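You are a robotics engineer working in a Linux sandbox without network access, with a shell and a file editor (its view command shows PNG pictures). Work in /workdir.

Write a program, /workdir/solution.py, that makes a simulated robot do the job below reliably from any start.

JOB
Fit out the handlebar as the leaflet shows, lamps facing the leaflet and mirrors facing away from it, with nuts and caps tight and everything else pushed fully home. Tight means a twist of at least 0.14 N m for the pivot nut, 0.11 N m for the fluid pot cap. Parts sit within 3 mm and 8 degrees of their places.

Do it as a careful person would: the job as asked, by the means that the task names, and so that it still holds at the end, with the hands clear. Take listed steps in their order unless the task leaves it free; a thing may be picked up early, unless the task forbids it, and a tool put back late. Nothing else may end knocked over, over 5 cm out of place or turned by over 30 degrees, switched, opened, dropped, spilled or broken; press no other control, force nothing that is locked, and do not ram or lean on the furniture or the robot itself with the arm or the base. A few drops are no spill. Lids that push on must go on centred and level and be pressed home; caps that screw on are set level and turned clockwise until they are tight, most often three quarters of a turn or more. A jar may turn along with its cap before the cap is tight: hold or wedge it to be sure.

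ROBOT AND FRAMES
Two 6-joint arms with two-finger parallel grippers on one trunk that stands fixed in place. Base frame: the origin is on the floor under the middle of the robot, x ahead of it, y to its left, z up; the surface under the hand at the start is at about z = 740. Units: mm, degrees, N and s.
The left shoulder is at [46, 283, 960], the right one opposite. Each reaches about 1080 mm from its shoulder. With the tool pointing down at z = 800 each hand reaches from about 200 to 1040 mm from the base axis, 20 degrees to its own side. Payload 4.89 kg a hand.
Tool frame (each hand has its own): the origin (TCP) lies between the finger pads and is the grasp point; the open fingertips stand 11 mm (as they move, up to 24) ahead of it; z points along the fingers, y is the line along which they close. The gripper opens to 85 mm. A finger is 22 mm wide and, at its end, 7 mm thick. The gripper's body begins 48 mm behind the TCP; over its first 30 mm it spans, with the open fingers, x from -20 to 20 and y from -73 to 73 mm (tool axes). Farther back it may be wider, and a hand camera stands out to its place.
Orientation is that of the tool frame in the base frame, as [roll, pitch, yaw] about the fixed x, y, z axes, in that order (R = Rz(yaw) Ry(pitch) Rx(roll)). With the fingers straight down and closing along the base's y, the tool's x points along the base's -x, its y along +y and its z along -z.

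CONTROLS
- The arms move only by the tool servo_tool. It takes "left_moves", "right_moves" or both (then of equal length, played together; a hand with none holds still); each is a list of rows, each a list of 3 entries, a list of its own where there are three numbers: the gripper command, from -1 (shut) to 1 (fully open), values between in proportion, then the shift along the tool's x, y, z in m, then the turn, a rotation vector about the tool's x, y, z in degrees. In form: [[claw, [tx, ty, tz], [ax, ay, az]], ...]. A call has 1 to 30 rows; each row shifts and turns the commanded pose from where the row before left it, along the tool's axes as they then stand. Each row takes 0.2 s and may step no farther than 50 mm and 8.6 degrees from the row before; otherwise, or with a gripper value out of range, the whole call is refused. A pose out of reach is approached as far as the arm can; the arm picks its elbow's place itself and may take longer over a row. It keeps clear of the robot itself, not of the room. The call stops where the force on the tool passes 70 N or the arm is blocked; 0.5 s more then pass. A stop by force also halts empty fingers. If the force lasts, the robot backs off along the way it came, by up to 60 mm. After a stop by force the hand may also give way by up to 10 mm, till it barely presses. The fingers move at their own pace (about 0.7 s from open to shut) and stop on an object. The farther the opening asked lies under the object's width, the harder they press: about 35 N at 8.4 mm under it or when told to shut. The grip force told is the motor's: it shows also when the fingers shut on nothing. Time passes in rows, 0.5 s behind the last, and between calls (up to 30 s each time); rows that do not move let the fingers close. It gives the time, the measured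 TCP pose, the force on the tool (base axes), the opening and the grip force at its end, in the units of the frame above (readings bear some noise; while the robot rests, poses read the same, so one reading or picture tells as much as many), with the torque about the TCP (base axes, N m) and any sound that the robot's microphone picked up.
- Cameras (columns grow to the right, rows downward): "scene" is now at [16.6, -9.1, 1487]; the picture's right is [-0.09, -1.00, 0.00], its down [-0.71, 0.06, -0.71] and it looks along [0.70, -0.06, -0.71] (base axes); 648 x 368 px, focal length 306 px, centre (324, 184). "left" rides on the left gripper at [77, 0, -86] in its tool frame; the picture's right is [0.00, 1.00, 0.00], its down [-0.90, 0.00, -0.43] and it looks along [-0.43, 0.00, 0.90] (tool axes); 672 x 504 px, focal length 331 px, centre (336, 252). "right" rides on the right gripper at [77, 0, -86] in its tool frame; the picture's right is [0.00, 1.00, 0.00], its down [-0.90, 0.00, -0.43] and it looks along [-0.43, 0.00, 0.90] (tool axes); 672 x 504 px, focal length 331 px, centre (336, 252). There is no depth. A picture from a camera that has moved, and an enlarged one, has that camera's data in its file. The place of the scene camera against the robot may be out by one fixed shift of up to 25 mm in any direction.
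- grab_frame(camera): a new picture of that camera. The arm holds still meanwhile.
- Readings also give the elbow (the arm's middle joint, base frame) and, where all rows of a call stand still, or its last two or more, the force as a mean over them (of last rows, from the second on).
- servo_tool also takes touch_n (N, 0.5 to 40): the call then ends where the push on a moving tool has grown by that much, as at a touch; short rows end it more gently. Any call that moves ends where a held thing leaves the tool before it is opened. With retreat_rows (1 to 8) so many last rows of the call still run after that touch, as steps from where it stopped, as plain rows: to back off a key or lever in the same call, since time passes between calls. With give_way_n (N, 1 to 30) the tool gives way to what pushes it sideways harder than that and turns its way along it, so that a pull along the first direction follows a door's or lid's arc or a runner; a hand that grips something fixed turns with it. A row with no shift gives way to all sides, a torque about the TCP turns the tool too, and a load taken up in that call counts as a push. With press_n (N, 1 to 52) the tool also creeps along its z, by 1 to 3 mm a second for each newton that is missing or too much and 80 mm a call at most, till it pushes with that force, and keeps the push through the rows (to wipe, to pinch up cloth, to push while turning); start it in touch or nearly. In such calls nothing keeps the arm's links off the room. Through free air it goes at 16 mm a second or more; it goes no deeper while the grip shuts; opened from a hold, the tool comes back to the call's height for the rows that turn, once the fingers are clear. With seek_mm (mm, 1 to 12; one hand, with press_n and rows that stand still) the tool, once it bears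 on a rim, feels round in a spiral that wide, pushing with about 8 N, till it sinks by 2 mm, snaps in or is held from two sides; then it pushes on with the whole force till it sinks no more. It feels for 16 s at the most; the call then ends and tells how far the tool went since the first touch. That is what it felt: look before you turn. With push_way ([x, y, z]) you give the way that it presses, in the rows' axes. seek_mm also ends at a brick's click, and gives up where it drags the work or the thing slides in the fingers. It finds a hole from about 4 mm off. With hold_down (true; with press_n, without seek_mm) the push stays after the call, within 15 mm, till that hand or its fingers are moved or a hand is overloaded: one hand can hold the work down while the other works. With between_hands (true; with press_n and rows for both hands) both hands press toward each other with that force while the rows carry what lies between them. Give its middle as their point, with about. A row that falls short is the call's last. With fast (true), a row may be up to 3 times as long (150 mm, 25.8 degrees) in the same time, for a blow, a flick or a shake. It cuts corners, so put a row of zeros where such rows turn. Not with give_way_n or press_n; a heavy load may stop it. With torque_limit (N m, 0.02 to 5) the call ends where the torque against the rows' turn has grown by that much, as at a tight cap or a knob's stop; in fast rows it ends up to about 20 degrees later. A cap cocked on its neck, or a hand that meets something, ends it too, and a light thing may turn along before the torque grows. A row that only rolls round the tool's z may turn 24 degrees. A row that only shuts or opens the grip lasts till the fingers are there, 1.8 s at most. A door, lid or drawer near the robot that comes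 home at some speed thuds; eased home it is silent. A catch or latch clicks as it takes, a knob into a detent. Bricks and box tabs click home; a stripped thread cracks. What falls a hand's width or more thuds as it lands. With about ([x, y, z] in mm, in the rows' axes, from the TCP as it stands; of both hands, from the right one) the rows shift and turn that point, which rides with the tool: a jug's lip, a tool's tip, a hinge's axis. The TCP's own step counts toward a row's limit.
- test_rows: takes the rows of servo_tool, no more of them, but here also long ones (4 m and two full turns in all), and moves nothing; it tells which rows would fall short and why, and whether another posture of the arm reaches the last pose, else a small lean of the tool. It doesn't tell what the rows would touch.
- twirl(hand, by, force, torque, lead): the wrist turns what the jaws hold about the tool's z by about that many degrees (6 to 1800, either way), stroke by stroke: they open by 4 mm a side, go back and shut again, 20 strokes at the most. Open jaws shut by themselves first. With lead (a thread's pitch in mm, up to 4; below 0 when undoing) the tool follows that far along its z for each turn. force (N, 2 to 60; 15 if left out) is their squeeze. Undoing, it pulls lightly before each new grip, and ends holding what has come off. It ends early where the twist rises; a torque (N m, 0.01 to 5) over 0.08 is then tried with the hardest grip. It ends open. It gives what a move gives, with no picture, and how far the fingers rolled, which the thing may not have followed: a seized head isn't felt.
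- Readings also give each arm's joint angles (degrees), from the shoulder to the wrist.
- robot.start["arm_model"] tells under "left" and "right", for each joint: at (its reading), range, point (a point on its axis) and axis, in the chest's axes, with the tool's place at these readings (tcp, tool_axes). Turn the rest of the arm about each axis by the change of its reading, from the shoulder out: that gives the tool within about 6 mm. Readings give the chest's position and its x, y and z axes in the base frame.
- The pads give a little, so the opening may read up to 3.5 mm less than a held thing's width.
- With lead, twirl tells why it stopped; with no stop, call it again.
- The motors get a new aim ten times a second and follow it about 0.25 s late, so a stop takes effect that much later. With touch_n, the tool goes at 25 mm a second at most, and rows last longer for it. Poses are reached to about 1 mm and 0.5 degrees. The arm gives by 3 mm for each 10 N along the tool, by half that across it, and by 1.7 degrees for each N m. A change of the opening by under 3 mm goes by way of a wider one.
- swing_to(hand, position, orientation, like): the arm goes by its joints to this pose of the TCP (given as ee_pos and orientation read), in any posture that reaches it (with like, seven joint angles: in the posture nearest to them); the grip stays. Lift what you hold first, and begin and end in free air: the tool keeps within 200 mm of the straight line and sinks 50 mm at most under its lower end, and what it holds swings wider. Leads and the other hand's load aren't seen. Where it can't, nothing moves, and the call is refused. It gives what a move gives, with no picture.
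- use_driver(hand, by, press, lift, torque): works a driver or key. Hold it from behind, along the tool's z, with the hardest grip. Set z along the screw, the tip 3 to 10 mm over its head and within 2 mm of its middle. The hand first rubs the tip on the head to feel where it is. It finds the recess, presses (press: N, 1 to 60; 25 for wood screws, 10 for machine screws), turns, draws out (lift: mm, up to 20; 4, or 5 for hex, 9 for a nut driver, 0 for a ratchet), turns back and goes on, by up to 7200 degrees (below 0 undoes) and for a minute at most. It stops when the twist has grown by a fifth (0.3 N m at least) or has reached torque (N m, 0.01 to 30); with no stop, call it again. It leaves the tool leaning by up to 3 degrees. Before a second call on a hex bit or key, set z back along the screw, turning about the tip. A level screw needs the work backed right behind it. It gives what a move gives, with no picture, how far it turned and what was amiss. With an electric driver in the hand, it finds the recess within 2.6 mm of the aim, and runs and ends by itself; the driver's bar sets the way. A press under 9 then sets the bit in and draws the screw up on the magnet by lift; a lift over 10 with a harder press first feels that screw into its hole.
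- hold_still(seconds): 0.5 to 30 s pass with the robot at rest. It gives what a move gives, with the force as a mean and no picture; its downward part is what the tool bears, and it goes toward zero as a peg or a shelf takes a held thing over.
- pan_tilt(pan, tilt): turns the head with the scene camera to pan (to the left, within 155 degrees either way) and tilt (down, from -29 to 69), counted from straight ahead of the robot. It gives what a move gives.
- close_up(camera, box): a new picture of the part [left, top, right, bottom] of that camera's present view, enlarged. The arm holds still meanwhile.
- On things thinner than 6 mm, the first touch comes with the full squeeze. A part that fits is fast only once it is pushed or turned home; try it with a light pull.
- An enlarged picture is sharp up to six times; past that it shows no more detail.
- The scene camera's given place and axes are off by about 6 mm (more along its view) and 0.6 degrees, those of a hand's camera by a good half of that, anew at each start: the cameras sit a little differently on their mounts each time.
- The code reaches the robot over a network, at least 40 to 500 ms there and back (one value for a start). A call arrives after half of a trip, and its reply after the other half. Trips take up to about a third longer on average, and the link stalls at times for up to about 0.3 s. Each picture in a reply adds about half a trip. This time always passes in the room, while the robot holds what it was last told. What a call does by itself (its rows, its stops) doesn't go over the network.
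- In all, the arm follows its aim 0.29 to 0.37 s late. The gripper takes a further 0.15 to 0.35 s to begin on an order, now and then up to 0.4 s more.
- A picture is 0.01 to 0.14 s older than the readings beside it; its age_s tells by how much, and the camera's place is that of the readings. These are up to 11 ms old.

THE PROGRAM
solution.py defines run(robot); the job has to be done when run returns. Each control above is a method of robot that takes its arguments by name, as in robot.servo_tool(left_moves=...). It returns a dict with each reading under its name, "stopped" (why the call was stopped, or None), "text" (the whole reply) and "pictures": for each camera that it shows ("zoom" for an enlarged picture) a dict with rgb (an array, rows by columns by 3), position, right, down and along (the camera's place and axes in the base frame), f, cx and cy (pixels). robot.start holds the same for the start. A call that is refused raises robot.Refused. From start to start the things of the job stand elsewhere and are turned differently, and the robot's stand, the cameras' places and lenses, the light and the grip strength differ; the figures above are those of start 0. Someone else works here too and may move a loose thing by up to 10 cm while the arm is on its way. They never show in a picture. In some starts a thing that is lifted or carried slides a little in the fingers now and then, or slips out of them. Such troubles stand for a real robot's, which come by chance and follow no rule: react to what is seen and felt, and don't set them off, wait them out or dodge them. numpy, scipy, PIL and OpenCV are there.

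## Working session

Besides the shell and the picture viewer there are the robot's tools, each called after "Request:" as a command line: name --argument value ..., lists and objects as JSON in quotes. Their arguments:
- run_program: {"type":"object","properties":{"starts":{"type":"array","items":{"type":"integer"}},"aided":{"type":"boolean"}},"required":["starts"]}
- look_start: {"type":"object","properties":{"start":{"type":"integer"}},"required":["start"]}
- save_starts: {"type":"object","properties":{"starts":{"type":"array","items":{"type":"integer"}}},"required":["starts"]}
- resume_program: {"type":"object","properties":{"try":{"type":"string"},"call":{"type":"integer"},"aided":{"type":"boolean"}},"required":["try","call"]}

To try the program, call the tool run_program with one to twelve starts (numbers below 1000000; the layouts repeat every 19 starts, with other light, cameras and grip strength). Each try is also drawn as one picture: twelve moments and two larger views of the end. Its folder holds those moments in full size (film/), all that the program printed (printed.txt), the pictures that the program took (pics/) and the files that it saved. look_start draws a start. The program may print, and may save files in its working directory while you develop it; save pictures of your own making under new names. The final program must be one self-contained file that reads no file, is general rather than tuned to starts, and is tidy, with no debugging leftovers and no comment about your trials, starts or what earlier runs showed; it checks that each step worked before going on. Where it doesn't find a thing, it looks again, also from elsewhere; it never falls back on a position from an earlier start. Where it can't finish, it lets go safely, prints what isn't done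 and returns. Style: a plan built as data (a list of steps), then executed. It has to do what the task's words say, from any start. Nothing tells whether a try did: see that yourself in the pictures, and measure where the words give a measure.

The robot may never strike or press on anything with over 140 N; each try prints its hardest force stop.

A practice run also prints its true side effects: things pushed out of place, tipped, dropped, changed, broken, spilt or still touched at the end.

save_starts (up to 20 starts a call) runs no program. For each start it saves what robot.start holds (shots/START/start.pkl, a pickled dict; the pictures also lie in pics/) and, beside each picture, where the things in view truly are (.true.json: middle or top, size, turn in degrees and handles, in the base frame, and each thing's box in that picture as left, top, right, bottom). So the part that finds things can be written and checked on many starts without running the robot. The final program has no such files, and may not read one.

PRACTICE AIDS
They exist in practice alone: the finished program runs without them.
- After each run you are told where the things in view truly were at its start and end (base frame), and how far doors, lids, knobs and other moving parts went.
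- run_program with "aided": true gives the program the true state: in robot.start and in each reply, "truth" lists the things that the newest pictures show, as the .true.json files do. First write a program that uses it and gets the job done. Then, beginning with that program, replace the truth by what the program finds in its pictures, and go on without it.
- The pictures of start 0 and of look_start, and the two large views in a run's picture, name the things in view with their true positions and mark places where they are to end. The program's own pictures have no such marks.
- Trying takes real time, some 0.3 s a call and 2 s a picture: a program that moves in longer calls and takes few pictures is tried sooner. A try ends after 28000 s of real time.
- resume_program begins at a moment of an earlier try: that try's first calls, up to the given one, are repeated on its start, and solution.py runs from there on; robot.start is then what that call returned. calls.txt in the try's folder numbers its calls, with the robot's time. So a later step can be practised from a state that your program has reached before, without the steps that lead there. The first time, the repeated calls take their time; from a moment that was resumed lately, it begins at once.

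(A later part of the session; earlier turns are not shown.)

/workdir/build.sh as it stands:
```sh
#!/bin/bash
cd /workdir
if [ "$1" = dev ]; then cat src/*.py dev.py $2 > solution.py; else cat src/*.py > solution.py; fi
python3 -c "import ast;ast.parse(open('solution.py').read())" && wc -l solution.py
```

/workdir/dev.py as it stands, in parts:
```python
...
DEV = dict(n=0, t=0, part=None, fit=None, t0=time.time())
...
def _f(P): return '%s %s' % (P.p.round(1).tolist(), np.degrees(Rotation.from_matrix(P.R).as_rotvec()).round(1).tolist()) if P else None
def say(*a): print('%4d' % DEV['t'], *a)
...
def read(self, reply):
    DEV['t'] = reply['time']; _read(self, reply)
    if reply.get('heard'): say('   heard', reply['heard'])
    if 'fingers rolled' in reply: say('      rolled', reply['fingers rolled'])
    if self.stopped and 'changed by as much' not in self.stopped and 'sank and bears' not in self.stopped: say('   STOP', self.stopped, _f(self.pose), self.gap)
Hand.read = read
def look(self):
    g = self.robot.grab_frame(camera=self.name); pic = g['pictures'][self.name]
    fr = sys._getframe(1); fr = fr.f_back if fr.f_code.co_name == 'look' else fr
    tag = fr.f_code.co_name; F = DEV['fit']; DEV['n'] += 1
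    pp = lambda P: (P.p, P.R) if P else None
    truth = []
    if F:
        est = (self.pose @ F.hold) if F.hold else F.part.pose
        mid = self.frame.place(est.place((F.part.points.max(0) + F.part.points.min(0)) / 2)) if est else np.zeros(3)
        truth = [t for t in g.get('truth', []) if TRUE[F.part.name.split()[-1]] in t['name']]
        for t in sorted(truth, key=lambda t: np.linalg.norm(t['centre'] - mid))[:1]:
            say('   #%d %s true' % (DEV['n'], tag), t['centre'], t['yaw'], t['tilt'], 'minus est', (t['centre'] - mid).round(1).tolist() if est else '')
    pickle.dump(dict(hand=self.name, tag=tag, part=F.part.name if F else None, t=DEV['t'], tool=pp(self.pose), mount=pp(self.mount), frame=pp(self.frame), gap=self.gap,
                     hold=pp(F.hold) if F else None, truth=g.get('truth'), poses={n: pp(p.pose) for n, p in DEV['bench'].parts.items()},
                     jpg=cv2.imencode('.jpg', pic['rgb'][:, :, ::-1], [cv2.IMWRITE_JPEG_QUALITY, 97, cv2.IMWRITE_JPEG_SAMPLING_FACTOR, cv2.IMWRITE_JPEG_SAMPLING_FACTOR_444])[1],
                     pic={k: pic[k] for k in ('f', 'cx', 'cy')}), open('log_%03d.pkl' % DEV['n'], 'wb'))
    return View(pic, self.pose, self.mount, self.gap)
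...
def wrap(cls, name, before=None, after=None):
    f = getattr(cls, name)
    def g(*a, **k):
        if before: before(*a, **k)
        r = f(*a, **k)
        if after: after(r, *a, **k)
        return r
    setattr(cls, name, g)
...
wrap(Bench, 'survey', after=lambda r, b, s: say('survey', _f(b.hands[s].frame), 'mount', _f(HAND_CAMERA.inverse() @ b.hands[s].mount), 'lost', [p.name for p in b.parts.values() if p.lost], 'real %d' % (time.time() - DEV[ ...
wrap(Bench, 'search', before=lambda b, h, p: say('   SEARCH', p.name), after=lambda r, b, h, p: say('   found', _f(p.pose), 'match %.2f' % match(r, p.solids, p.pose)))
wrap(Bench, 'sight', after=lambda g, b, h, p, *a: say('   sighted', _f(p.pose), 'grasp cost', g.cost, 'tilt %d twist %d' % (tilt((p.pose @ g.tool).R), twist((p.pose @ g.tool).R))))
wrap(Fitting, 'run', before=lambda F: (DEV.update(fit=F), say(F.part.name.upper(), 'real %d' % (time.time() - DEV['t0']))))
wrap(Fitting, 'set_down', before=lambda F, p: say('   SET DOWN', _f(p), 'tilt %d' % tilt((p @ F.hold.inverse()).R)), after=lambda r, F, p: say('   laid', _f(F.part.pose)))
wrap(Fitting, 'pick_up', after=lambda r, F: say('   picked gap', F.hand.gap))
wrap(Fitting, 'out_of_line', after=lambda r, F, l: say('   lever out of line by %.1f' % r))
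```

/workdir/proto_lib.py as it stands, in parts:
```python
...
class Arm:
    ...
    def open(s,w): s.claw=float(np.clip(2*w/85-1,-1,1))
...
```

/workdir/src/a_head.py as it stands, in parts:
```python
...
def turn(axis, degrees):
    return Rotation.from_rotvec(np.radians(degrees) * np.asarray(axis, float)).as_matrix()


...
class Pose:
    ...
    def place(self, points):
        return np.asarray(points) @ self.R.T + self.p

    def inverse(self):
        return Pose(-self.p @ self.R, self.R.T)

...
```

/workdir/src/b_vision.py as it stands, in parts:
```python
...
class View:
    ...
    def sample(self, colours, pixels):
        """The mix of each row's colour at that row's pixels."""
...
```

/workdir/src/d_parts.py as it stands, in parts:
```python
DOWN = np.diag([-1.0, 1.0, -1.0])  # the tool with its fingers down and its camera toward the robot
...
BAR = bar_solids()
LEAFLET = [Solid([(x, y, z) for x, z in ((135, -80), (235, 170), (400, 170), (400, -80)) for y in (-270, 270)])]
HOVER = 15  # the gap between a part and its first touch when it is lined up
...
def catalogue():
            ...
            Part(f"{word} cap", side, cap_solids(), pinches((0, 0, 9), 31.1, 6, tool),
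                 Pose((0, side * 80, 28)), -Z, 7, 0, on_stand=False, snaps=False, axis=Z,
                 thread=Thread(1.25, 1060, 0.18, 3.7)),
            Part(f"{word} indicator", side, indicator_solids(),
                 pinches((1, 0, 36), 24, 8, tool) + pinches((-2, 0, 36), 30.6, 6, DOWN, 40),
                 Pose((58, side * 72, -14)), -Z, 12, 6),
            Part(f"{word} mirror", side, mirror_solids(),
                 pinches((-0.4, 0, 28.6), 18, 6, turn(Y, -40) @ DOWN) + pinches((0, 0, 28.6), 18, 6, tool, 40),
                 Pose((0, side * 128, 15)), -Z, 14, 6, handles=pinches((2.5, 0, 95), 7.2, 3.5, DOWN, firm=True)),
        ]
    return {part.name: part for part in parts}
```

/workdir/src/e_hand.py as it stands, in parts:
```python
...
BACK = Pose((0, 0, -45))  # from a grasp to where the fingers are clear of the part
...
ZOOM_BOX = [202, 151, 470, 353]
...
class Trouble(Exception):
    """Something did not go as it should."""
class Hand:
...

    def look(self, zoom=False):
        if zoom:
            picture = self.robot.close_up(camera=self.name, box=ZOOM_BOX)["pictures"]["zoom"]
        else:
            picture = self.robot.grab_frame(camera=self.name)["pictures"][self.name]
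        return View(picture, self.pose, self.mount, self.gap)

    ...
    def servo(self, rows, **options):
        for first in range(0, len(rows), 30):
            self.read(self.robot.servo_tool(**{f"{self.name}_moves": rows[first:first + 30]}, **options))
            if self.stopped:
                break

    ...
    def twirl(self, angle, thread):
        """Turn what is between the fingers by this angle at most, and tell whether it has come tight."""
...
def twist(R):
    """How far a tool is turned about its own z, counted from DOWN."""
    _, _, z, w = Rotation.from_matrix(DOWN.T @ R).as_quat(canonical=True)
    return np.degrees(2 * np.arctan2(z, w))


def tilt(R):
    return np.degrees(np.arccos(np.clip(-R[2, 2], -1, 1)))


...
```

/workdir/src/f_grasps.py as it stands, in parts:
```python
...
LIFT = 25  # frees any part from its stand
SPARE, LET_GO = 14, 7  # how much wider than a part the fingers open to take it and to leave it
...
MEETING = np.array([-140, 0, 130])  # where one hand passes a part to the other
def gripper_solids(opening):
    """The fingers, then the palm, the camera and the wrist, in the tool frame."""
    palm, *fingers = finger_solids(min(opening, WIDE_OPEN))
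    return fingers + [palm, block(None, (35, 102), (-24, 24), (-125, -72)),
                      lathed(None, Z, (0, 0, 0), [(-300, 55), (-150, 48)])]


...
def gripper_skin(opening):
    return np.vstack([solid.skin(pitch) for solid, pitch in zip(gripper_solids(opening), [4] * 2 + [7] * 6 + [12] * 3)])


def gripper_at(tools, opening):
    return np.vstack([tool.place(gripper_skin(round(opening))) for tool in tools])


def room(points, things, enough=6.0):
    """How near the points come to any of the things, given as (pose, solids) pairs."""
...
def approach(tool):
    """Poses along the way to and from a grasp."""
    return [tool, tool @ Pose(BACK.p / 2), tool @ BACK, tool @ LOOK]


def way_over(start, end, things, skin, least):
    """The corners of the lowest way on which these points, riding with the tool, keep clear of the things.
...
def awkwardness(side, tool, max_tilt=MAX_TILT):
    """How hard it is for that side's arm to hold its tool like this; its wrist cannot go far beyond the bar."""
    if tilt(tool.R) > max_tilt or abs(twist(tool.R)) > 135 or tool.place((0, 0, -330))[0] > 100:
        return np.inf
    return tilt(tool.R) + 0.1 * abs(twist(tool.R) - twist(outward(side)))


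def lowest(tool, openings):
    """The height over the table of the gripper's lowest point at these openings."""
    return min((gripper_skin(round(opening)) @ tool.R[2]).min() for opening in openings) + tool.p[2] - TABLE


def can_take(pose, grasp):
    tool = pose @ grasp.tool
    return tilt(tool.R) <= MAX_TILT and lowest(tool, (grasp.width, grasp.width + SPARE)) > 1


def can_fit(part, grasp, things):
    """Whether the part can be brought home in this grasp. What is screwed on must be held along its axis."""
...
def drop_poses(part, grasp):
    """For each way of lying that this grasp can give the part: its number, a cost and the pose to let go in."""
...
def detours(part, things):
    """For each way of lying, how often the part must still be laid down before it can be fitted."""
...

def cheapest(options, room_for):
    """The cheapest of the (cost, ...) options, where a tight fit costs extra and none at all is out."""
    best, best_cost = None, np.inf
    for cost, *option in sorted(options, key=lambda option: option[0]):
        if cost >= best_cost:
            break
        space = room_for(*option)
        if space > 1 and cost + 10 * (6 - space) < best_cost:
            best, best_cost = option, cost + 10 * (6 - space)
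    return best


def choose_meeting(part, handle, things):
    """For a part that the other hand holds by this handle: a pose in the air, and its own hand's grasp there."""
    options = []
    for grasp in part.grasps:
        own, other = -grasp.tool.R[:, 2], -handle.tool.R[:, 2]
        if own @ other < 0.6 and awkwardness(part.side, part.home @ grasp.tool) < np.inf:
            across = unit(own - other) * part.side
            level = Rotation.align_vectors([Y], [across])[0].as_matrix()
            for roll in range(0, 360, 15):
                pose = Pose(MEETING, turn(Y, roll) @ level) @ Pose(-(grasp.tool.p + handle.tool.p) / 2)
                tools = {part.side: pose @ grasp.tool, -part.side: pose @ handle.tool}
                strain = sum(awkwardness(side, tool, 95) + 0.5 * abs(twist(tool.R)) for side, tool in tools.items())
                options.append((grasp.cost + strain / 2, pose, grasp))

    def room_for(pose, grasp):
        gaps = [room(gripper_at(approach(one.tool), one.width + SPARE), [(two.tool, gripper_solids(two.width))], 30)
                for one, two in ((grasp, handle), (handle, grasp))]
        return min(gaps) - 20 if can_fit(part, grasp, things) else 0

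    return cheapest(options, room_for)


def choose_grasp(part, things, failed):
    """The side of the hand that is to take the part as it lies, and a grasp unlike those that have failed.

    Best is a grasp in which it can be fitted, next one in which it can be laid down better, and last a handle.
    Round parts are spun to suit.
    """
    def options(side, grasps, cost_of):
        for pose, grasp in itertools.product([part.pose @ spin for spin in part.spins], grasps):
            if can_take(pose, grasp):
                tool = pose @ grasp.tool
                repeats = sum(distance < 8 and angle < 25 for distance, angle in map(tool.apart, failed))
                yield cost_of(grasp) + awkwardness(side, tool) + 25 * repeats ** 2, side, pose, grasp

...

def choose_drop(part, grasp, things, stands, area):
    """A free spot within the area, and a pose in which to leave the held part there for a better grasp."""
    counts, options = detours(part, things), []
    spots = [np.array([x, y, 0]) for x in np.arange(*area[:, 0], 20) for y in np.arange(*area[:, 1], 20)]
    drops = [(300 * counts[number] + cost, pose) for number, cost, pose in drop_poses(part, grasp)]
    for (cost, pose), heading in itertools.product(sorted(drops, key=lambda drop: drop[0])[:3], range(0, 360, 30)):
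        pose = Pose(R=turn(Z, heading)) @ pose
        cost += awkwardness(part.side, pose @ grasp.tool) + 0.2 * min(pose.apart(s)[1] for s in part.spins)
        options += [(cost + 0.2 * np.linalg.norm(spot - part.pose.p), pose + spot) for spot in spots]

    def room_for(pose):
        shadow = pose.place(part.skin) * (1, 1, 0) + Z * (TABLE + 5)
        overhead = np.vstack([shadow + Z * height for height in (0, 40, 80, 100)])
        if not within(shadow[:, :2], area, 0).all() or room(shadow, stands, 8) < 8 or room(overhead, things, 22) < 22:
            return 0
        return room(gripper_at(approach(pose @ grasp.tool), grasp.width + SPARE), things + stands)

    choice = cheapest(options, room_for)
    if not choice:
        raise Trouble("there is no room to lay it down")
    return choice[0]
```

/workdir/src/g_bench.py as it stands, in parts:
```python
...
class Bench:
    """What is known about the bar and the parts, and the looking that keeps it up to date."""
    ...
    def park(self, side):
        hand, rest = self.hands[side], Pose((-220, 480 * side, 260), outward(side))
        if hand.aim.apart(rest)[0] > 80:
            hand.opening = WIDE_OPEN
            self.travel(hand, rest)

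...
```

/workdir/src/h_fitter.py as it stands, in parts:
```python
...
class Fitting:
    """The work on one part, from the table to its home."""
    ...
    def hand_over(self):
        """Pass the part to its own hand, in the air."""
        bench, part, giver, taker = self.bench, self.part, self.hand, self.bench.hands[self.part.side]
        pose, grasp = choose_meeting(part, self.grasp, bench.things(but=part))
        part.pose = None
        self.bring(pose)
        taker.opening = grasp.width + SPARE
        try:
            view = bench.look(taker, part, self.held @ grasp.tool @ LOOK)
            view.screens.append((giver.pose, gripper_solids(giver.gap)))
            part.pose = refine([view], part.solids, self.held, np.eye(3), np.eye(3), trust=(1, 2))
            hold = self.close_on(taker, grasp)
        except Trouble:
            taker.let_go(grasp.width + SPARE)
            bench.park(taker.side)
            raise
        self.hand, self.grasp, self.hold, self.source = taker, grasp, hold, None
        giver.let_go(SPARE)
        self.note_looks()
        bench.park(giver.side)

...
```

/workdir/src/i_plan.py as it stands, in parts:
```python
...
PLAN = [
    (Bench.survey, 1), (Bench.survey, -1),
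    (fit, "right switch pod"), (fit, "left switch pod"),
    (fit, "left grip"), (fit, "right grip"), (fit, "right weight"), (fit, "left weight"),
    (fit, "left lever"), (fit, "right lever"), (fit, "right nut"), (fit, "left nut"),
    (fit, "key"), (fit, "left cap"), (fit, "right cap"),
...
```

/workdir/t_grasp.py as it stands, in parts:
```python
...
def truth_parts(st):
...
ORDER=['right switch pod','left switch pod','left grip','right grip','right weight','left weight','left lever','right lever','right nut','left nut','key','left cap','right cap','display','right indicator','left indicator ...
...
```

```bash
cd /workdir; cat > t_meet.py <<'E'
from lib import *
from t_grasp import truth_parts,ORDER
import time
parts=truth_parts(0)
for n in ORDER:
    p=parts[n];th=[(Pose(),BAR),(Pose(),LEAFLET)]+[(q.pose,q.solids) for q in parts.values() if q is not p and q.pose is not None]
    _,g=choose_grasp(p,th,[]);t=time.time()
    c=way_over(p.pose@g.tool@BACK+LIFT*Z,(p.home-p.way*(p.run+HOVER))@g.tool,th,np.vstack([gripper_skin(round(g.width)),g.tool.inverse().place(p.skin)]),-40)
    print(n,'carry',[round(x.p[2]) for x in c],'%.1fs'%(time.time()-t))
    if n in('right lever','left mirror'):
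        for r in p.rests:
            for h in (0,60,120,180,250):
                p.pose=Pose((-120,190*p.side,0),turn(Z,h))@r;t=time.time()
                try: side,g=choose_grasp(p,th,[])
                except Trouble as e: print('   ',(-r.R[2]).round(1),h,e);continue
                s='    %s h%d side %d cost %d at %s tilt %d twist %d low %.1f'%((-r.R[2]).round(1),h,side,g.cost,g.tool.p.round(),tilt((p.pose@g.tool).R),twist((p.pose@g.tool).R),lowest(p.pose@g.tool,[g.width]))
                if side!=p.side:
                    P,k=choose_meeting(p,g,th);s+=' | giver z %s twist %d taker z %s twist %d cost %d'%((P@g.tool).R[:,2].round(1),twist((P@g.tool).R),(P@k.tool).R[:,2].round(1),twist((P@k.tool).R),k.cost)
                print(s,'%.1fs'%(time.time()-t))
    p.pose=p.home
E
timeout 550 python3 t_meet.py
```

```text
right switch pod carry [80, 80] 0.2s
left switch pod carry [80, 80] 0.2s
left grip carry [80, 80] 0.2s
right grip carry [80, 80] 0.2s
right weight carry [60, 60] 0.2s
left weight carry [60, 60] 0.1s
left lever carry [80, 80] 0.1s
right lever carry [80, 80] 0.1s
    [-0. -0. -1.] h0 side -1 cost 0 at [ 0.  0. 26.] tilt 0 twist -89 low 1.5 0.0s
    [-0. -0. -1.] h60 side -1 cost 30 at [ 0.  0. 26.] tilt 0 twist 30 low 1.5 0.0s
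    [-0. -0. -1.] h120 side -1 cost 30 at [ 0.  0. 26.] tilt 0 twist -29 low 1.5 0.0s
    [-0. -0. -1.] h180 side -1 cost 0 at [ 0.  0. 26.] tilt 0 twist 90 low 1.5 0.0s
    [-0. -0. -1.] h250 side -1 cost 47 at [-0. -6. 29.] tilt 15 twist 20 low 2.6 0.1s
    [ 0. -0.  1.] h0 side 1 cost 180 at [  6. -80. -15.] tilt 0 twist 89 low 2.0 | giver z [-0. -1. -0.] twist 0 taker z [0. 1. 0.] twist 0 cost 30 1.0s
    [ 0. -0.  1.] h60 side 1 cost 180 at [  6. -80. -15.] tilt 0 twist 30 low 2.0 | giver z [-0. -1. -0.] twist 0 taker z [0. 1. 0.] twist 0 cost 30 1.0s
    [ 0. -0.  1.] h120 side 1 cost 180 at [  6. -80. -15.] tilt 0 twist -29 low 2.0 | giver z [-0. -1. -0.] twist 0 taker z [0. 1. 0.] twist 0 cost 30 1.0s
    [ 0. -0.  1.] h180 side 1 cost 210 at [  6. -80. -15.] tilt 0 twist 89 low 2.0 | giver z [ 0. -1.  0.] twist 0 taker z [-0.  1. -0.] twist 0 cost 0 1.0s
    [ 0. -0.  1.] h250 side 1 cost 210 at [  6. -80. -15.] tilt 0 twist 19 low 2.0 | giver z [ 0. -1.  0.] twist 0 taker z [-0.  1. -0.] twist 0 cost 0 1.0s
    [-1.  -0.1 -0. ] h0 side 1 cost 30 at [ 27. -80.   6.] tilt 5 twist 84 low 3.9 | giver z [ 0.  -0.7 -0.7] twist 0 taker z [ 0.   0.7 -0.7] twist 0 cost 30 0.9s
    [-1.  -0.1 -0. ] h60 side 1 cost 30 at [ 27. -80.   6.] tilt 5 twist 24 low 3.9 | giver z [ 0.  -0.7 -0.7] twist 0 taker z [ 0.   0.7 -0.7] twist 0 cost 30 0.9s
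    [-1.  -0.1 -0. ] h120 side 1 cost 30 at [ 27. -80.   6.] tilt 5 twist -35 low 3.9 | giver z [ 0.  -0.7 -0.7] twist 0 taker z [ 0.   0.7 -0.7] twist 0 cost 30 0.9s
    [-1.  -0.1 -0. ] h180 side 1 cost 0 at [ 27. -80.   6.] tilt 5 twist 84 low 3.9 | giver z [ 0.7 -0.7 -0. ] twist -135 taker z [0.7 0.7 0. ] twist -45 cost 30 1.5s
    [-1.  -0.1 -0. ] h250 side 1 cost 0 at [ 27. -80.   6.] tilt 5 twist 14 low 3.9 | giver z [ 0.7 -0.7 -0. ] twist -135 taker z [0.7 0.7 0. ] twist -45 cost 30 1.5s
    [ 1.   0.1 -0. ] h0 side 1 cost 180 at [-15. -80.   6.] tilt 3 twist 86 low 4.4 | giver z [-0.7 -0.7  0. ] twist 135 taker z [-0.7  0.7 -0. ] twist 45 cost 0 1.2s
    [ 1.   0.1 -0. ] h60 side 1 cost 180 at [-15. -80.   6.] tilt 3 twist 26 low 4.4 | giver z [-0.7 -0.7  0. ] twist 135 taker z [-0.7  0.7 -0. ] twist 45 cost 0 1.2s
    [ 1.   0.1 -0. ] h120 side 1 cost 180 at [-15. -80.   6.] tilt 3 twist -33 low 4.4 | giver z [-0.7 -0.7  0. ] twist 135 taker z [-0.7  0.7 -0. ] twist 45 cost 0 1.2s
    [ 1.   0.1 -0. ] h180 side 1 cost 210 at [-15. -80.   6.] tilt 3 twist 86 low 4.4 | giver z [-0.  -0.7 -0.7] twist 0 taker z [ 0.   0.7 -0.7] twist 0 cost 0 0.9s
    [ 1.   0.1 -0. ] h250 side 1 cost 210 at [-15. -80.   6.] tilt 3 twist 16 low 4.4 | giver z [-0.  -0.7 -0.7] twist 0 taker z [ 0.   0.7 -0.7] twist 0 cost 0 0.9s
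right nut carry [100, 100] 0.1s
left nut carry [100, 100] 0.2s
key carry [80, 80] 0.1s
left cap carry [100, 100] 0.1s
right cap carry [100, 100] 0.1s
display carry [120, 120] 0.2s
right indicator carry [120, 120] 0.2s
left indicator carry [120, 120] 0.2s
headlamp carry [140, 140] 0.2s
left mirror carry [100, 100] 0.2s
    [-1. -0.  0.] h0 side -1 cost 90 at [23.  0. 95.] tilt 2 twist 0 low 4.3 | giver z [-0.   1.  -0.3] twist 91 taker z [-0.  -1.  -0.3] twist 88 cost 47 9.8s
    [-1. -0.  0.] h60 side -1 cost 90 at [23.  0. 95.] tilt 2 twist -59 low 4.3 | giver z [-0.   1.  -0.3] twist 91 taker z [-0.  -1.  -0.3] twist 88 cost 47 9.3s
    [-1. -0.  0.] h120 side -1 cost 90 at [23.  0. 95.] tilt 2 twist -119 low 4.3 | giver z [-0.   1.  -0.3] twist 91 taker z [-0.  -1.  -0.3] twist 88 cost 47 9.6s
    [-1. -0.  0.] h180 side -1 cost 120 at [23.  0. 95.] tilt 2 twist 0 low 4.3 | giver z [-0.3  1.   0. ] twist -15 taker z [-0.3 -1.   0. ] twist 15 cost 47 8.0s
    [-1. -0.  0.] h250 side -1 cost 120 at [23.  0. 95.] tilt 2 twist -70 low 4.3 | giver z [-0.3  1.   0. ] twist -15 taker z [-0.3 -1.   0. ] twist 15 cost 47 7.7s
    [ 1. -0. -0.] h0 side 1 cost 15 at [-15.   0.  39.] tilt 34 twist 0 low 1.2 0.0s
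    [ 1. -0. -0.] h60 side 1 cost 15 at [-15.   0.  39.] tilt 34 twist -59 low 1.2 0.0s
    [ 1. -0. -0.] h120 side 1 cost 15 at [-15.   0.  39.] tilt 34 twist -119 low 1.2 0.0s
    [ 1. -0. -0.] h180 side 1 cost 77 at [-19.   0.  41.] tilt 34 twist 0 low 4.5 0.2s
    [ 1. -0. -0.] h250 side 1 cost 15 at [-15.   0.  39.] tilt 34 twist 109 low 1.2 0.0s
right mirror carry [100, 100] 0.2s
```

```bash
cd /workdir; cat > ed.py <<'E'
def edit(path, pairs):
    s=open(path).read()
    for p in pairs:
        if len(p)==2:
            assert s.count(p[0])==1,(path,p[0],s.count(p[0])); s=s.replace(p[0],p[1])
        else:
            i=s.index(p[0]); j=s.index(p[1],i) if p[1] else len(s); s=s[:i]+p[2]+s[j:]
    open(path,'w').write(s)
E
python3 - <<'E'
from ed import edit
edit('src/f_grasps.py',[
('def cheapest','def choose_grasp','''def cheapest(options, room_for):
    """The cheapest of the (cost, ...) options, where a tight fit costs extra and none at all is out."""
    best = None
    for cost, *option in sorted(options, key=lambda option: option[0]):
        if cost >= (best[0] if best else np.inf):
            break
        space = room_for(*option)
        if space > 1 and (not best or cost + 10 * (6 - space) < best[0]):
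            best = cost + 10 * (6 - space), *option
    return best


def choose_meeting(part, handle, things):
    """For a part that the other hand holds by this handle: a cost, a pose in the air and its own hand's grasp there."""
    options = []
    for grasp in part.grasps:
        own, other = -grasp.tool.R[:, 2], -handle.tool.R[:, 2]
        if own @ other < 0.6 and awkwardness(part.side, part.home @ grasp.tool) < np.inf:
            level = Rotation.align_vectors([Y * part.side], [own - other])[0].as_matrix()
            for roll in range(0, 360, 15):
                pose = Pose(MEETING, turn(Y, roll) @ level) @ Pose(-(grasp.tool.p + handle.tool.p) / 2)
                tools = {part.side: pose @ grasp.tool, -part.side: pose @ handle.tool}
                strain = sum(awkwardness(side, tool, 95) + abs(twist(tool.R)) for side, tool in tools.items())
                options.append((grasp.cost + strain / 2, pose, grasp))

    @lru_cache
    def room_for(grasp):
        gaps = [room(gripper_at(approach(one.tool), one.width + SPARE), [(two.tool, gripper_solids(two.width))], 18)
                for one, two in ((grasp, handle), (handle, grasp))]
        return min(gaps) - 12 if can_fit(part, grasp, things) else 0

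    return cheapest(options, lambda _, grasp: room_for(grasp))


'''),
('    def options(side, grasps','def choose_drop','''    def best(side, grasps, cost_of, test=lambda grasp: True):
        options, cost_of, test = [], lru_cache(None)(cost_of), lru_cache(None)(test)
        for pose, grasp in itertools.product([part.pose @ spin for spin in part.spins], grasps):
            if can_take(pose, grasp):
                tool = pose @ grasp.tool
                repeats = sum(distance < 8 and angle < 25 for distance, angle in map(tool.apart, failed))
                options.append((cost_of(grasp) + awkwardness(side, tool) + 25 * repeats ** 2, side, pose, grasp))
        return cheapest(options, lambda _, pose, grasp: room_for(pose, grasp) if test(grasp) else 0)

    def room_for(pose, grasp):
        tool = pose @ grasp.tool
        path = approach(tool) + [tool + LIFT * Z, tool @ BACK + LIFT * Z]
        return min(room(gripper_at(path, grasp.width + SPARE), things),
                   3 * room(gripper_at(path[:3], grasp.width + SPARE), [(pose, part.solids)], 2))

    choice = best(part.side, part.grasps, lambda grasp: grasp.cost, lambda grasp: can_fit(part, grasp, things))
    if not choice:
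        counts = detours(part, things)
        choice = best(part.side, part.grasps, lambda grasp: 0.2 * grasp.cost + min(
            [np.inf] + [300 * counts[number] + cost for number, cost, _ in drop_poses(part, grasp)]))
    if not choice:
        choice = best(-part.side, part.handles, lambda grasp: (choose_meeting(part, grasp, things) or [np.inf])[0])
    if not choice:
        raise Trouble("the fingers cannot get at it")
    _, side, part.pose, grasp = choice
    return side, grasp


'''),
('    return choice[0]','    return choice[1]'),
])
edit('src/h_fitter.py',[('pose, grasp = choose_meeting','_, pose, grasp = choose_meeting')])
edit('src/d_parts.py',[('(2.5, 0, 95)','(3, 0, 102)')])
edit('t_meet.py',[('P,k=choose','_,P,k=choose')])
edit('dev.py',[
('def look(self):','    fr = sys','''def look(self, zoom=False):
    g = self.robot.close_up(camera=self.name, box=ZOOM_BOX) if zoom else self.robot.grab_frame(camera=self.name); pic = g['pictures']['zoom' if zoom else self.name]
'''),
("    tag = fr.f_code.co_name;","    tag = 'zoom' if zoom else fr.f_code.co_name;"),
("        est = (self.pose @ F.hold) if F.hold else F.part.pose","        est = F.held if F.hold else F.part.pose"),
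("        for t in sorted(truth, key=lambda t: np.linalg.norm(t['centre'] - mid))[:1]:","        for t in sorted(truth, key=lambda t: np.linalg.norm(t['centre'] - mid))[:1 if est and tag not in ('check_home', 'out_of_line') else 0]:"),
("hold=pp(F.hold) if F else None,","hold=pp(F.hold) if F else None, spot=DEV.get('spot'), before=DEV.get('before'),"),
("wrap(Bench, 'search'","wrap(Fitting, 'run'","""wrap(Bench, 'search', before=lambda b, p: say('   SEARCH', p.name))
wrap(Bench, 'inspect', before=lambda b, h, p, s, bf: DEV.update(spot=s, before=(bf.p, bf.R), c0=time.process_time()),
     after=lambda r, b, h, p, s, bf: say('   inspected #%d' % DEV['n'], s.round().tolist(), '->', _f(r), 'down', (-r.R[2]).round(2).tolist() if r else '', 'cpu %d' % (time.process_time() - DEV['c0'])))
wrap(Bench, 'sight', after=lambda r, b, p, *a: say('   sighted', r[0].name, _f(p.pose), 'grasp cost', r[1].cost, 'tilt %d twist %d' % (tilt((p.pose @ r[1].tool).R), twist((p.pose @ r[1].tool).R))))
wrap(Fitting, 'hand_over', before=lambda F: say('   HAND OVER'), after=lambda r, F: say('   handed, gap', F.hand.gap))
wrap(Fitting, 'note_looks', after=lambda r, F: say('   looks %.2f' % r, _f(F.looks)))
"""),
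("wrap(Fitting, 'set_down'","wrap(Fitting, 'pick_up'","""wrap(Fitting, 'set_down', before=lambda F, p=None: say('   SET DOWN', _f(p)), after=lambda r, F, p=None: say('   laid', _f(F.part.pose), 'down', (-F.part.pose.R[2]).round(2).tolist()))
"""),
])
E
cat > drops.py <<'E'

# ---- practice: let go of parts during the carry, so that the recovery can be tried
import random
def short_screw(self):
    self.part.pose, self.hold = self.held, None
    self.hand.twirl(200, self.part.thread)
Fitting.screw_on = short_screw
Fitting.out_of_line = lambda s, l: 0
_check_home = Fitting.check_home
Fitting.check_home = lambda F, fast: None if F.part.thread else _check_home(F, fast)
_travel = Bench.travel
def travel(self, hand, target, part=None, hold=None):
    if hold and part.name in DEV['drop']:
        DEV['drop'].remove(part.name)
        move = hand.move
        def dropping(*legs, step=45):
            rows, aim = [], hand.aim
            for leg in legs:
                t, length = leg if isinstance(leg, tuple) else (leg, step)
                rows += hand.rows(aim, t, length); aim = t
            k = RNG.randrange(0, len(rows) - 1); rows = rows[:k + 3]
            for r in rows[k:]: r[0] = min(1.0, 2 * (hand.gap + 12) / 85 - 1)
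            hand.servo(rows + [rows[-1][:1] + [[0, 0, 0], [0, 0, 0]]]); hand.aim = hand.pose
            say('   DROPPED at', (hand.pose @ hold).p.round().tolist()); hand.gap = 0
            raise Trouble('dropped')
        hand.move = dropping
        try: return _travel(self, hand, target, part, hold)
        finally: del hand.move
    return _travel(self, hand, target, part, hold)
Bench.travel = travel
def run(robot):
    global RNG
    RNG = random.Random(str(robot.start['left_ee_pos']) + str(robot.start['left_force']))
    names = [s for _, s in PLAN[2:]]
    DEV['drop'] = RNG.sample(names, N_DROPS) if not globals().get('DROP') else list(DROP); print('DROPS', DEV['drop'])
    bench = Bench(robot); out = []
    for action, subject in PLAN:
        dropped = subject in DEV['drop']
        try: action(bench, subject); out += [subject + ' ok'] * dropped
        except (Trouble, robot.Refused) as t:
            print('FAILED', subject, t); out.append(str(subject) + ' FAILED')
    for side in bench.hands:
        with suppress(Trouble): bench.park(side)
    print('\n' * 3 + ' ' * 2500); print(out)
N_DROPS = 6
E
sed -i 's/for h in (0,60,120,180,250)/for h in (0,180)/' t_meet.py; timeout 500 python3 t_meet.py | grep -v carry; ./build.sh dev drops.py
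```

```text
    [-0. -0. -1.] h0 side -1 cost 0 at [ 0.  0. 26.] tilt 0 twist -89 low 1.5 0.0s
    [-0. -0. -1.] h180 side -1 cost 0 at [ 0.  0. 26.] tilt 0 twist 90 low 1.5 0.0s
    [ 0. -0.  1.] h0 side 1 cost 210 at [  6. -80. -15.] tilt 0 twist -90 low 2.0 | giver z [ 0. -1.  0.] twist 0 taker z [-0.  1. -0.] twist 0 cost 0 2.3s
    [ 0. -0.  1.] h180 side 1 cost 210 at [  6. -80. -15.] tilt 0 twist 89 low 2.0 | giver z [ 0. -1.  0.] twist 0 taker z [-0.  1. -0.] twist 0 cost 0 2.3s
    [-1.  -0.1 -0. ] h0 side 1 cost 30 at [ 27. -80.   6.] tilt 5 twist 84 low 3.9 | giver z [ 0.  -0.7 -0.7] twist 0 taker z [ 0.   0.7 -0.7] twist 0 cost 30 3.3s
    [-1.  -0.1 -0. ] h180 side 1 cost 30 at [ 27. -80.   6.] tilt 5 twist -95 low 3.9 | giver z [ 0.  -0.7 -0.7] twist 0 taker z [ 0.   0.7 -0.7] twist 0 cost 30 3.2s
    [ 1.   0.1 -0. ] h0 side 1 cost 210 at [-15. -80.   6.] tilt 3 twist -93 low 4.4 | giver z [-0.  -0.7 -0.7] twist 0 taker z [ 0.   0.7 -0.7] twist 0 cost 0 9.8s
    [ 1.   0.1 -0. ] h180 side 1 cost 210 at [-15. -80.   6.] tilt 3 twist 86 low 4.4 | giver z [-0.  -0.7 -0.7] twist 0 taker z [ 0.   0.7 -0.7] twist 0 cost 0 9.9s
    [-1. -0.  0.] h0 side -1 cost 75 at [ 23.   0. 107.] tilt 17 twist 0 low 1.7 | giver z [-0.   0.8 -0.5] twist 91 taker z [-0.  -0.8 -0.5] twist 88 cost 0 3.6s
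    [-1. -0.  0.] h180 side -1 cost 135 at [23.  0. 97.] tilt 12 twist 0 low 2.7 | giver z [-0.2  1.   0. ] twist 0 taker z [-0.2 -1.   0. ] twist 0 cost 15 3.5s
    [ 1. -0. -0.] h0 side 1 cost 15 at [-15.   0.  39.] tilt 34 twist 0 low 1.2 0.0s
    [ 1. -0. -0.] h180 side 1 cost 77 at [-19.   0.  41.] tilt 34 twist 0 low 4.5 0.2s
1639 solution.py
```

Request:
run_program --starts '[10,22,23,25,26,28]' --aided true

```text
start 10: the program crashed; ended at 41 s after 17 calls; force stops 0; side effects: none; picture: runs/023_start10/film.png
truly, at the start (base frame, mm): ribbed grip middle [579.0, 258.0, 764.0], turned 180.0 degrees; brake lever middle [660.0, 148.0, 755.0], turned 90.0 degrees; ribbed grip middle [579.0, -338.0, 764.0], turned 0.0 degrees; brake lever middle [630.0, -237.0, 748.0], turned -90.0 degrees; bar-end weight middle [580.0, 376.0, 764.0], turned -180.0 degrees; yellow-button switch pod middle [542.0, 116.0, 764.0], turned 178.0 degrees; bar-end weight middle [580.0, -456.0, 764.0], turned 0.0 degrees; red-button switch pod middle [564.0, -201.0, 766.0], turned -7.0 degrees; handlebar mirror middle [846.0, 340.0, 836.0], turned -90.0 degrees; pivot nut middle [604.0, 59.0, 750.0], turned -109.0 degrees; fluid pot cap middle [638.0, -17.0, 747.0], turned -83.0 degrees; indicator lamp middle [659.0, 388.0, 770.0], turned -90.0 degrees; handlebar mirror middle [846.0, -420.0, 836.0], turned -90.0 degrees; pivot nut middle [645.0, -102.0, 750.0], turned -86.0 degrees; fluid pot cap middle [549.0, -114.0, 747.0], turned -76.0 degrees; indicator lamp middle [659.0, -468.0, 770.0], turned -90.0 degrees
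truly, at the end (base frame, mm): ribbed grip middle [579.0, 258.0, 764.0], turned 180.0 degrees; brake lever middle [660.0, 148.0, 755.0], turned 90.0 degrees; ribbed grip middle [579.0, -338.0, 764.0], turned 0.0 degrees; brake lever middle [630.0, -237.0, 748.0], turned -90.0 degrees; bar-end weight middle [580.0, 376.0, 764.0], turned -180.0 degrees; yellow-button switch pod middle [542.0, 116.0, 764.0], turned 178.0 degrees; bar-end weight middle [580.0, -456.0, 764.0], turned 0.0 degrees; red-button switch pod middle [564.0, -201.0, 766.0], turned -7.0 degrees; handlebar mirror middle [846.0, 340.0, 836.0], turned -90.0 degrees; pivot nut middle [604.0, 59.0, 750.0], turned -109.0 degrees; fluid pot cap middle [638.0, -17.0, 747.0], turned -83.0 degrees; indicator lamp middle [659.0, 388.0, 770.0], turned -90.0 degrees; handlebar mirror middle [846.0, -420.0, 836.0], turned -90.0 degrees; pivot nut middle [645.0, -102.0, 750.0], turned -86.0 degrees; fluid pot cap middle [549.0, -114.0, 747.0], turned -76.0 degrees; indicator lamp middle [659.0, -468.0, 770.0], turned -90.0 degrees
DROPS ['left cap', 'left lever', 'right cap', 'key', 'left switch pod', 'left indicator']
  37    missed by [0.6, 2.0, -2.3] [-0.0, 0.0, -0.0]
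Traceback (most recent call last):
  File "solution.py", line 1633, in run
    try: action(bench, subject); out += [subject + ' ok'] * dropped
                                         ~~~~~~~~^~~~~~~
TypeError: unsupported operand type(s) for +: 'int' and 'str'

start 22: the program crashed; ended at 41 s after 17 calls; force stops 0; side effects: none; picture: runs/023_start22/film.png
truly, at the start (base frame, mm): ribbed grip middle [579.0, 258.0, 764.0], turned 180.0 degrees; brake lever middle [660.0, 148.0, 755.0], turned 90.0 degrees; ribbed grip middle [579.0, -338.0, 764.0], turned 0.0 degrees; brake lever middle [651.0, -228.0, 755.0], turned -94.0 degrees; bar-end weight middle [580.0, 376.0, 764.0], turned -180.0 degrees; yellow-button switch pod middle [566.0, 124.0, 764.0], turned 176.0 degrees; bar-end weight middle [580.0, -456.0, 764.0], turned 0.0 degrees; red-button switch pod middle [553.0, -200.0, 766.0], turned -6.0 degrees; handlebar mirror middle [846.0, 340.0, 836.0], turned -90.0 degrees; pivot nut middle [572.0, 61.0, 750.0], turned -105.0 degrees; fluid pot cap middle [575.0, 13.0, 747.0], turned -96.0 degrees; indicator lamp middle [659.0, 388.0, 770.0], turned -90.0 degrees; handlebar mirror middle [846.0, -420.0, 836.0], turned -90.0 degrees; pivot nut middle [650.0, -45.0, 750.0], turned -79.0 degrees; fluid pot cap middle [585.0, -94.0, 747.0], turned -100.0 degrees; indicator lamp middle [659.0, -468.0, 770.0], turned -90.0 degrees
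truly, at the end (base frame, mm): ribbed grip middle [579.0, 258.0, 764.0], turned 180.0 degrees; brake lever middle [660.0, 148.0, 755.0], turned 90.0 degrees; ribbed grip middle [579.0, -338.0, 764.0], turned 0.0 degrees; brake lever middle [651.0, -228.0, 755.0], turned -94.0 degrees; bar-end weight middle [580.0, 376.0, 764.0], turned -180.0 degrees; yellow-button switch pod middle [566.0, 124.0, 764.0], turned 176.0 degrees; bar-end weight middle [580.0, -456.0, 764.0], turned 0.0 degrees; red-button switch pod middle [553.0, -200.0, 766.0], turned -6.0 degrees; handlebar mirror middle [846.0, 340.0, 836.0], turned -90.0 degrees; pivot nut middle [572.0, 61.0, 750.0], turned -105.0 degrees; fluid pot cap middle [575.0, 13.0, 747.0], turned -96.0 degrees; indicator lamp middle [659.0, 388.0, 770.0], turned -90.0 degrees; handlebar mirror middle [846.0, -420.0, 836.0], turned -90.0 degrees; pivot nut middle [650.0, -45.0, 750.0], turned -79.0 degrees; fluid pot cap middle [585.0, -94.0, 747.0], turned -100.0 degrees; indicator lamp middle [659.0, -468.0, 770.0], turned -90.0 degrees
DROPS ['left mirror', 'right cap', 'left weight', 'right nut', 'left lever', 'right weight']
Traceback (most recent call last):
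  File "solution.py", line 1633, in run
    try: action(bench, subject); out += [subject + ' ok'] * dropped
                                         ~~~~~~~~^~~~~~~
TypeError: unsupported operand type(s) for +: 'int' and 'str'

start 23: the program crashed; ended at 38 s after 17 calls; force stops 0; side effects: none; picture: runs/023_start23/film.png
truly, at the start (base frame, mm): ribbed grip middle [579.0, 258.0, 764.0], turned 180.0 degrees; brake lever middle [660.0, 148.0, 755.0], turned 90.0 degrees; ribbed grip middle [579.0, -338.0, 764.0], turned 0.0 degrees; brake lever middle [652.0, -228.0, 755.0], turned -92.0 degrees; bar-end weight middle [580.0, 376.0, 764.0], turned -180.0 degrees; yellow-button switch pod middle [580.0, 147.0, 764.0], turned -167.0 degrees; bar-end weight middle [580.0, -456.0, 764.0], turned 0.0 degrees; red-button switch pod middle [545.0, -201.0, 766.0], turned -4.0 degrees; handlebar mirror middle [846.0, 340.0, 836.0], turned -90.0 degrees; pivot nut middle [653.0, -64.0, 750.0], turned -107.0 degrees; fluid pot cap middle [560.0, 12.0, 747.0], turned -65.0 degrees; indicator lamp middle [659.0, 388.0, 770.0], turned -90.0 degrees; handlebar mirror middle [846.0, -420.0, 836.0], turned -90.0 degrees; pivot nut middle [595.0, -155.0, 750.0], turned -100.0 degrees; fluid pot cap middle [549.0, -136.0, 747.0], turned -81.0 degrees; indicator lamp middle [659.0, -468.0, 770.0], turned -90.0 degrees
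truly, at the end (base frame, mm): ribbed grip middle [579.0, 258.0, 764.0], turned 180.0 degrees; brake lever middle [660.0, 148.0, 755.0], turned 90.0 degrees; ribbed grip middle [579.0, -338.0, 764.0], turned 0.0 degrees; brake lever middle [652.0, -228.0, 755.0], turned -92.0 degrees; bar-end weight middle [580.0, 376.0, 764.0], turned -180.0 degrees; yellow-button switch pod middle [580.0, 147.0, 764.0], turned -167.0 degrees; bar-end weight middle [580.0, -456.0, 764.0], turned 0.0 degrees; red-button switch pod middle [545.0, -201.0, 766.0], turned -4.0 degrees; handlebar mirror middle [846.0, 340.0, 836.0], turned -90.0 degrees; pivot nut middle [653.0, -64.0, 750.0], turned -107.0 degrees; fluid pot cap middle [560.0, 12.0, 747.0], turned -65.0 degrees; indicator lamp middle [659.0, 388.0, 770.0], turned -90.0 degrees; handlebar mirror middle [846.0, -420.0, 836.0], turned -90.0 degrees; pivot nut middle [595.0, -155.0, 750.0], turned -100.0 degrees; fluid pot cap middle [549.0, -136.0, 747.0], turned -81.0 degrees; indicator lamp middle [659.0, -468.0, 770.0], turned -90.0 degrees
DROPS ['headlamp', 'left grip', 'key', 'left mirror', 'right lever', 'left weight']
  34    missed by [0.4, 0.8, -3.0] [0.0, 0.0, -0.0]
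Traceback (most recent call last):
  File "solution.py", line 1633, in run
    try: action(bench, subject); out += [subject + ' ok'] * dropped
                                         ~~~~~~~~^~~~~~~
TypeError: unsupported operand type(s) for +: 'int' and 'str'

start 25: the program crashed; ended at 40 s after 17 calls; force stops 0; side effects: none; picture: runs/023_start25/film.png
truly, at the start (base frame, mm): ribbed grip middle [579.0, 258.0, 764.0], turned 180.0 degrees; brake lever middle [660.0, 148.0, 755.0], turned 90.0 degrees; ribbed grip middle [579.0, -338.0, 764.0], turned 0.0 degrees; brake lever middle [651.0, -228.0, 755.0], turned -94.0 degrees; bar-end weight middle [580.0, 376.0, 764.0], turned -180.0 degrees; yellow-button switch pod middle [584.0, 117.0, 764.0], turned -153.0 degrees; bar-end weight middle [580.0, -456.0, 764.0], turned 0.0 degrees; red-button switch pod middle [560.0, -222.0, 766.0], turned 5.0 degrees; handlebar mirror middle [846.0, 340.0, 836.0], turned -90.0 degrees; pivot nut middle [647.0, -3.0, 750.0], turned -98.0 degrees; fluid pot cap middle [575.0, 42.0, 747.0], turned -113.0 degrees; indicator lamp middle [659.0, 388.0, 770.0], turned -90.0 degrees; handlebar mirror middle [846.0, -420.0, 836.0], turned -90.0 degrees; pivot nut middle [550.0, -165.0, 750.0], turned -120.0 degrees; fluid pot cap middle [558.0, -118.0, 747.0], turned -91.0 degrees; indicator lamp middle [659.0, -468.0, 770.0], turned -90.0 degrees
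truly, at the end (base frame, mm): ribbed grip middle [579.0, 258.0, 764.0], turned 180.0 degrees; brake lever middle [660.0, 148.0, 755.0], turned 90.0 degrees; ribbed grip middle [579.0, -338.0, 764.0], turned 0.0 degrees; brake lever middle [651.0, -228.0, 755.0], turned -94.0 degrees; bar-end weight middle [580.0, 376.0, 764.0], turned -180.0 degrees; yellow-button switch pod middle [584.0, 117.0, 764.0], turned -153.0 degrees; bar-end weight middle [580.0, -456.0, 764.0], turned 0.0 degrees; red-button switch pod middle [560.0, -222.0, 766.0], turned 5.0 degrees; handlebar mirror middle [846.0, 340.0, 836.0], turned -90.0 degrees; pivot nut middle [647.0, -3.0, 750.0], turned -98.0 degrees; fluid pot cap middle [575.0, 42.0, 747.0], turned -113.0 degrees; indicator lamp middle [659.0, 388.0, 770.0], turned -90.0 degrees; handlebar mirror middle [846.0, -420.0, 836.0], turned -90.0 degrees; pivot nut middle [550.0, -165.0, 750.0], turned -120.0 degrees; fluid pot cap middle [558.0, -118.0, 747.0], turned -91.0 degrees; indicator lamp middle [659.0, -468.0, 770.0], turned -90.0 degrees
DROPS ['left switch pod', 'left cap', 'key', 'right grip', 'right weight', 'right switch pod']
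  39    missed by [0.6, 1.3, 2.7] [0.0, 0.0, 0.0]
Traceback (most recent call last):
  File "solution.py", line 1633, in run
    try: action(bench, subject); out += [subject + ' ok'] * dropped
                                         ~~~~~~~~^~~~~~~
TypeError: unsupported operand type(s) for +: 'int' and 'str'

start 26: the program crashed; ended at 41 s after 17 calls; force stops 0; side effects: none; picture: runs/023_start26/film.png
truly, at the start (base frame, mm): ribbed grip middle [579.0, 258.0, 764.0], turned 180.0 degrees; brake lever middle [660.0, 148.0, 755.0], turned 90.0 degrees; ribbed grip middle [579.0, -338.0, 764.0], turned 0.0 degrees; brake lever middle [651.0, -228.0, 755.0], turned -94.0 degrees; bar-end weight middle [580.0, 376.0, 764.0], turned -180.0 degrees; yellow-button switch pod middle [564.0, 115.0, 764.0], turned 163.0 degrees; bar-end weight middle [580.0, -456.0, 764.0], turned 0.0 degrees; red-button switch pod middle [552.0, -212.0, 766.0], turned 9.0 degrees; handlebar mirror middle [846.0, 340.0, 836.0], turned -90.0 degrees; pivot nut middle [638.0, 21.0, 750.0], turned -117.0 degrees; fluid pot cap middle [640.0, -79.0, 747.0], turned -78.0 degrees; indicator lamp middle [659.0, 388.0, 770.0], turned -90.0 degrees; handlebar mirror middle [846.0, -420.0, 836.0], turned -90.0 degrees; pivot nut middle [554.0, -151.0, 750.0], turned -120.0 degrees; fluid pot cap middle [641.0, -30.0, 747.0], turned -90.0 degrees; indicator lamp middle [659.0, -468.0, 770.0], turned -90.0 degrees
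truly, at the end (base frame, mm): ribbed grip middle [579.0, 258.0, 764.0], turned 180.0 degrees; brake lever middle [660.0, 148.0, 755.0], turned 90.0 degrees; ribbed grip middle [579.0, -338.0, 764.0], turned 0.0 degrees; brake lever middle [651.0, -228.0, 755.0], turned -94.0 degrees; bar-end weight middle [580.0, 376.0, 764.0], turned -180.0 degrees; yellow-button switch pod middle [564.0, 115.0, 764.0], turned 163.0 degrees; bar-end weight middle [580.0, -456.0, 764.0], turned 0.0 degrees; red-button switch pod middle [552.0, -212.0, 766.0], turned 9.0 degrees; handlebar mirror middle [846.0, 340.0, 836.0], turned -90.0 degrees; pivot nut middle [638.0, 21.0, 750.0], turned -117.0 degrees; fluid pot cap middle [640.0, -79.0, 747.0], turned -78.0 degrees; indicator lamp middle [659.0, 388.0, 770.0], turned -90.0 degrees; handlebar mirror middle [846.0, -420.0, 836.0], turned -90.0 degrees; pivot nut middle [554.0, -151.0, 750.0], turned -120.0 degrees; fluid pot cap middle [641.0, -30.0, 747.0], turned -90.0 degrees; indicator lamp middle [659.0, -468.0, 770.0], turned -90.0 degrees
DROPS ['left indicator', 'display', 'right switch pod', 'right lever', 'right mirror', 'key']
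Traceback (most recent call last):
  File "solution.py", line 1633, in run
    try: action(bench, subject); out += [subject + ' ok'] * dropped
                                         ~~~~~~~~^~~~~~~
TypeError: unsupported operand type(s) for +: 'int' and 'str'

start 28: the program crashed; ended at 38 s after 17 calls; force stops 0; side effects: none; picture: runs/023_start28/film.png
truly, at the start (base frame, mm): ribbed grip middle [579.0, 258.0, 764.0], turned 180.0 degrees; brake lever middle [658.0, 147.0, 755.0], turned 90.0 degrees; ribbed grip middle [579.0, -338.0, 764.0], turned 0.0 degrees; brake lever middle [651.0, -228.0, 755.0], turned -94.0 degrees; bar-end weight middle [580.0, 376.0, 764.0], turned -180.0 degrees; yellow-button switch pod middle [549.0, 134.0, 764.0], turned 177.0 degrees; bar-end weight middle [580.0, -456.0, 764.0], turned 0.0 degrees; red-button switch pod middle [580.0, -231.0, 766.0], turned -8.0 degrees; handlebar mirror middle [846.0, 340.0, 836.0], turned -90.0 degrees; pivot nut middle [533.0, -10.0, 750.0], turned -112.0 degrees; fluid pot cap middle [571.0, 55.0, 747.0], turned -63.0 degrees; indicator lamp middle [659.0, 388.0, 770.0], turned -90.0 degrees; handlebar mirror middle [846.0, -420.0, 836.0], turned -90.0 degrees; pivot nut middle [544.0, -152.0, 750.0], turned -77.0 degrees; fluid pot cap middle [642.0, -107.0, 747.0], turned -68.0 degrees; indicator lamp middle [659.0, -468.0, 770.0], turned -90.0 degrees
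truly, at the end (base frame, mm): ribbed grip middle [579.0, 258.0, 764.0], turned 180.0 degrees; brake lever middle [658.0, 147.0, 755.0], turned 90.0 degrees; ribbed grip middle [579.0, -338.0, 764.0], turned 0.0 degrees; brake lever middle [651.0, -228.0, 755.0], turned -94.0 degrees; bar-end weight middle [580.0, 376.0, 764.0], turned -180.0 degrees; yellow-button switch pod middle [549.0, 134.0, 764.0], turned 177.0 degrees; bar-end weight middle [580.0, -456.0, 764.0], turned 0.0 degrees; red-button switch pod middle [580.0, -231.0, 766.0], turned -8.0 degrees; handlebar mirror middle [846.0, 340.0, 836.0], turned -90.0 degrees; pivot nut middle [533.0, -10.0, 750.0], turned -112.0 degrees; fluid pot cap middle [571.0, 55.0, 747.0], turned -63.0 degrees; indicator lamp middle [659.0, 388.0, 770.0], turned -90.0 degrees; handlebar mirror middle [846.0, -420.0, 836.0], turned -90.0 degrees; pivot nut middle [544.0, -152.0, 750.0], turned -77.0 degrees; fluid pot cap middle [642.0, -107.0, 747.0], turned -68.0 degrees; indicator lamp middle [659.0, -468.0, 770.0], turned -90.0 degrees
DROPS ['right nut', 'left grip', 'left weight', 'headlamp', 'right grip', 'right cap']
   8    missed by [4.5, 0.7, 0.2] [0.0, 0.0, 1.0]
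  15    missed by [-2.8, -2.1, -0.8] [-1.0, -0.0, -0.0]
  34    missed by [-1.0, 2.3, 2.7] [0.0, -0.0, 0.0]
  37    missed by [1.5, -0.7, -4.2] [-0.0, 1.0, -0.0]
Traceback (most recent call last):
  File "solution.py", line 1633, in run
    try: action(bench, subject); out += [subject + ' ok'] * dropped
                                         ~~~~~~~~^~~~~~~
TypeError: unsupported operand type(s) for +: 'int' and 'str'
```

```bash
cd /workdir; sed -i "s/\[subject + ' ok'\]/[f'{subject} ok']/" drops.py; rm -rf runs/023*; ./build.sh dev drops.py; python3 -m pyflakes solution.py 2>/dev/null | head
```

```text
1639 solution.py
```

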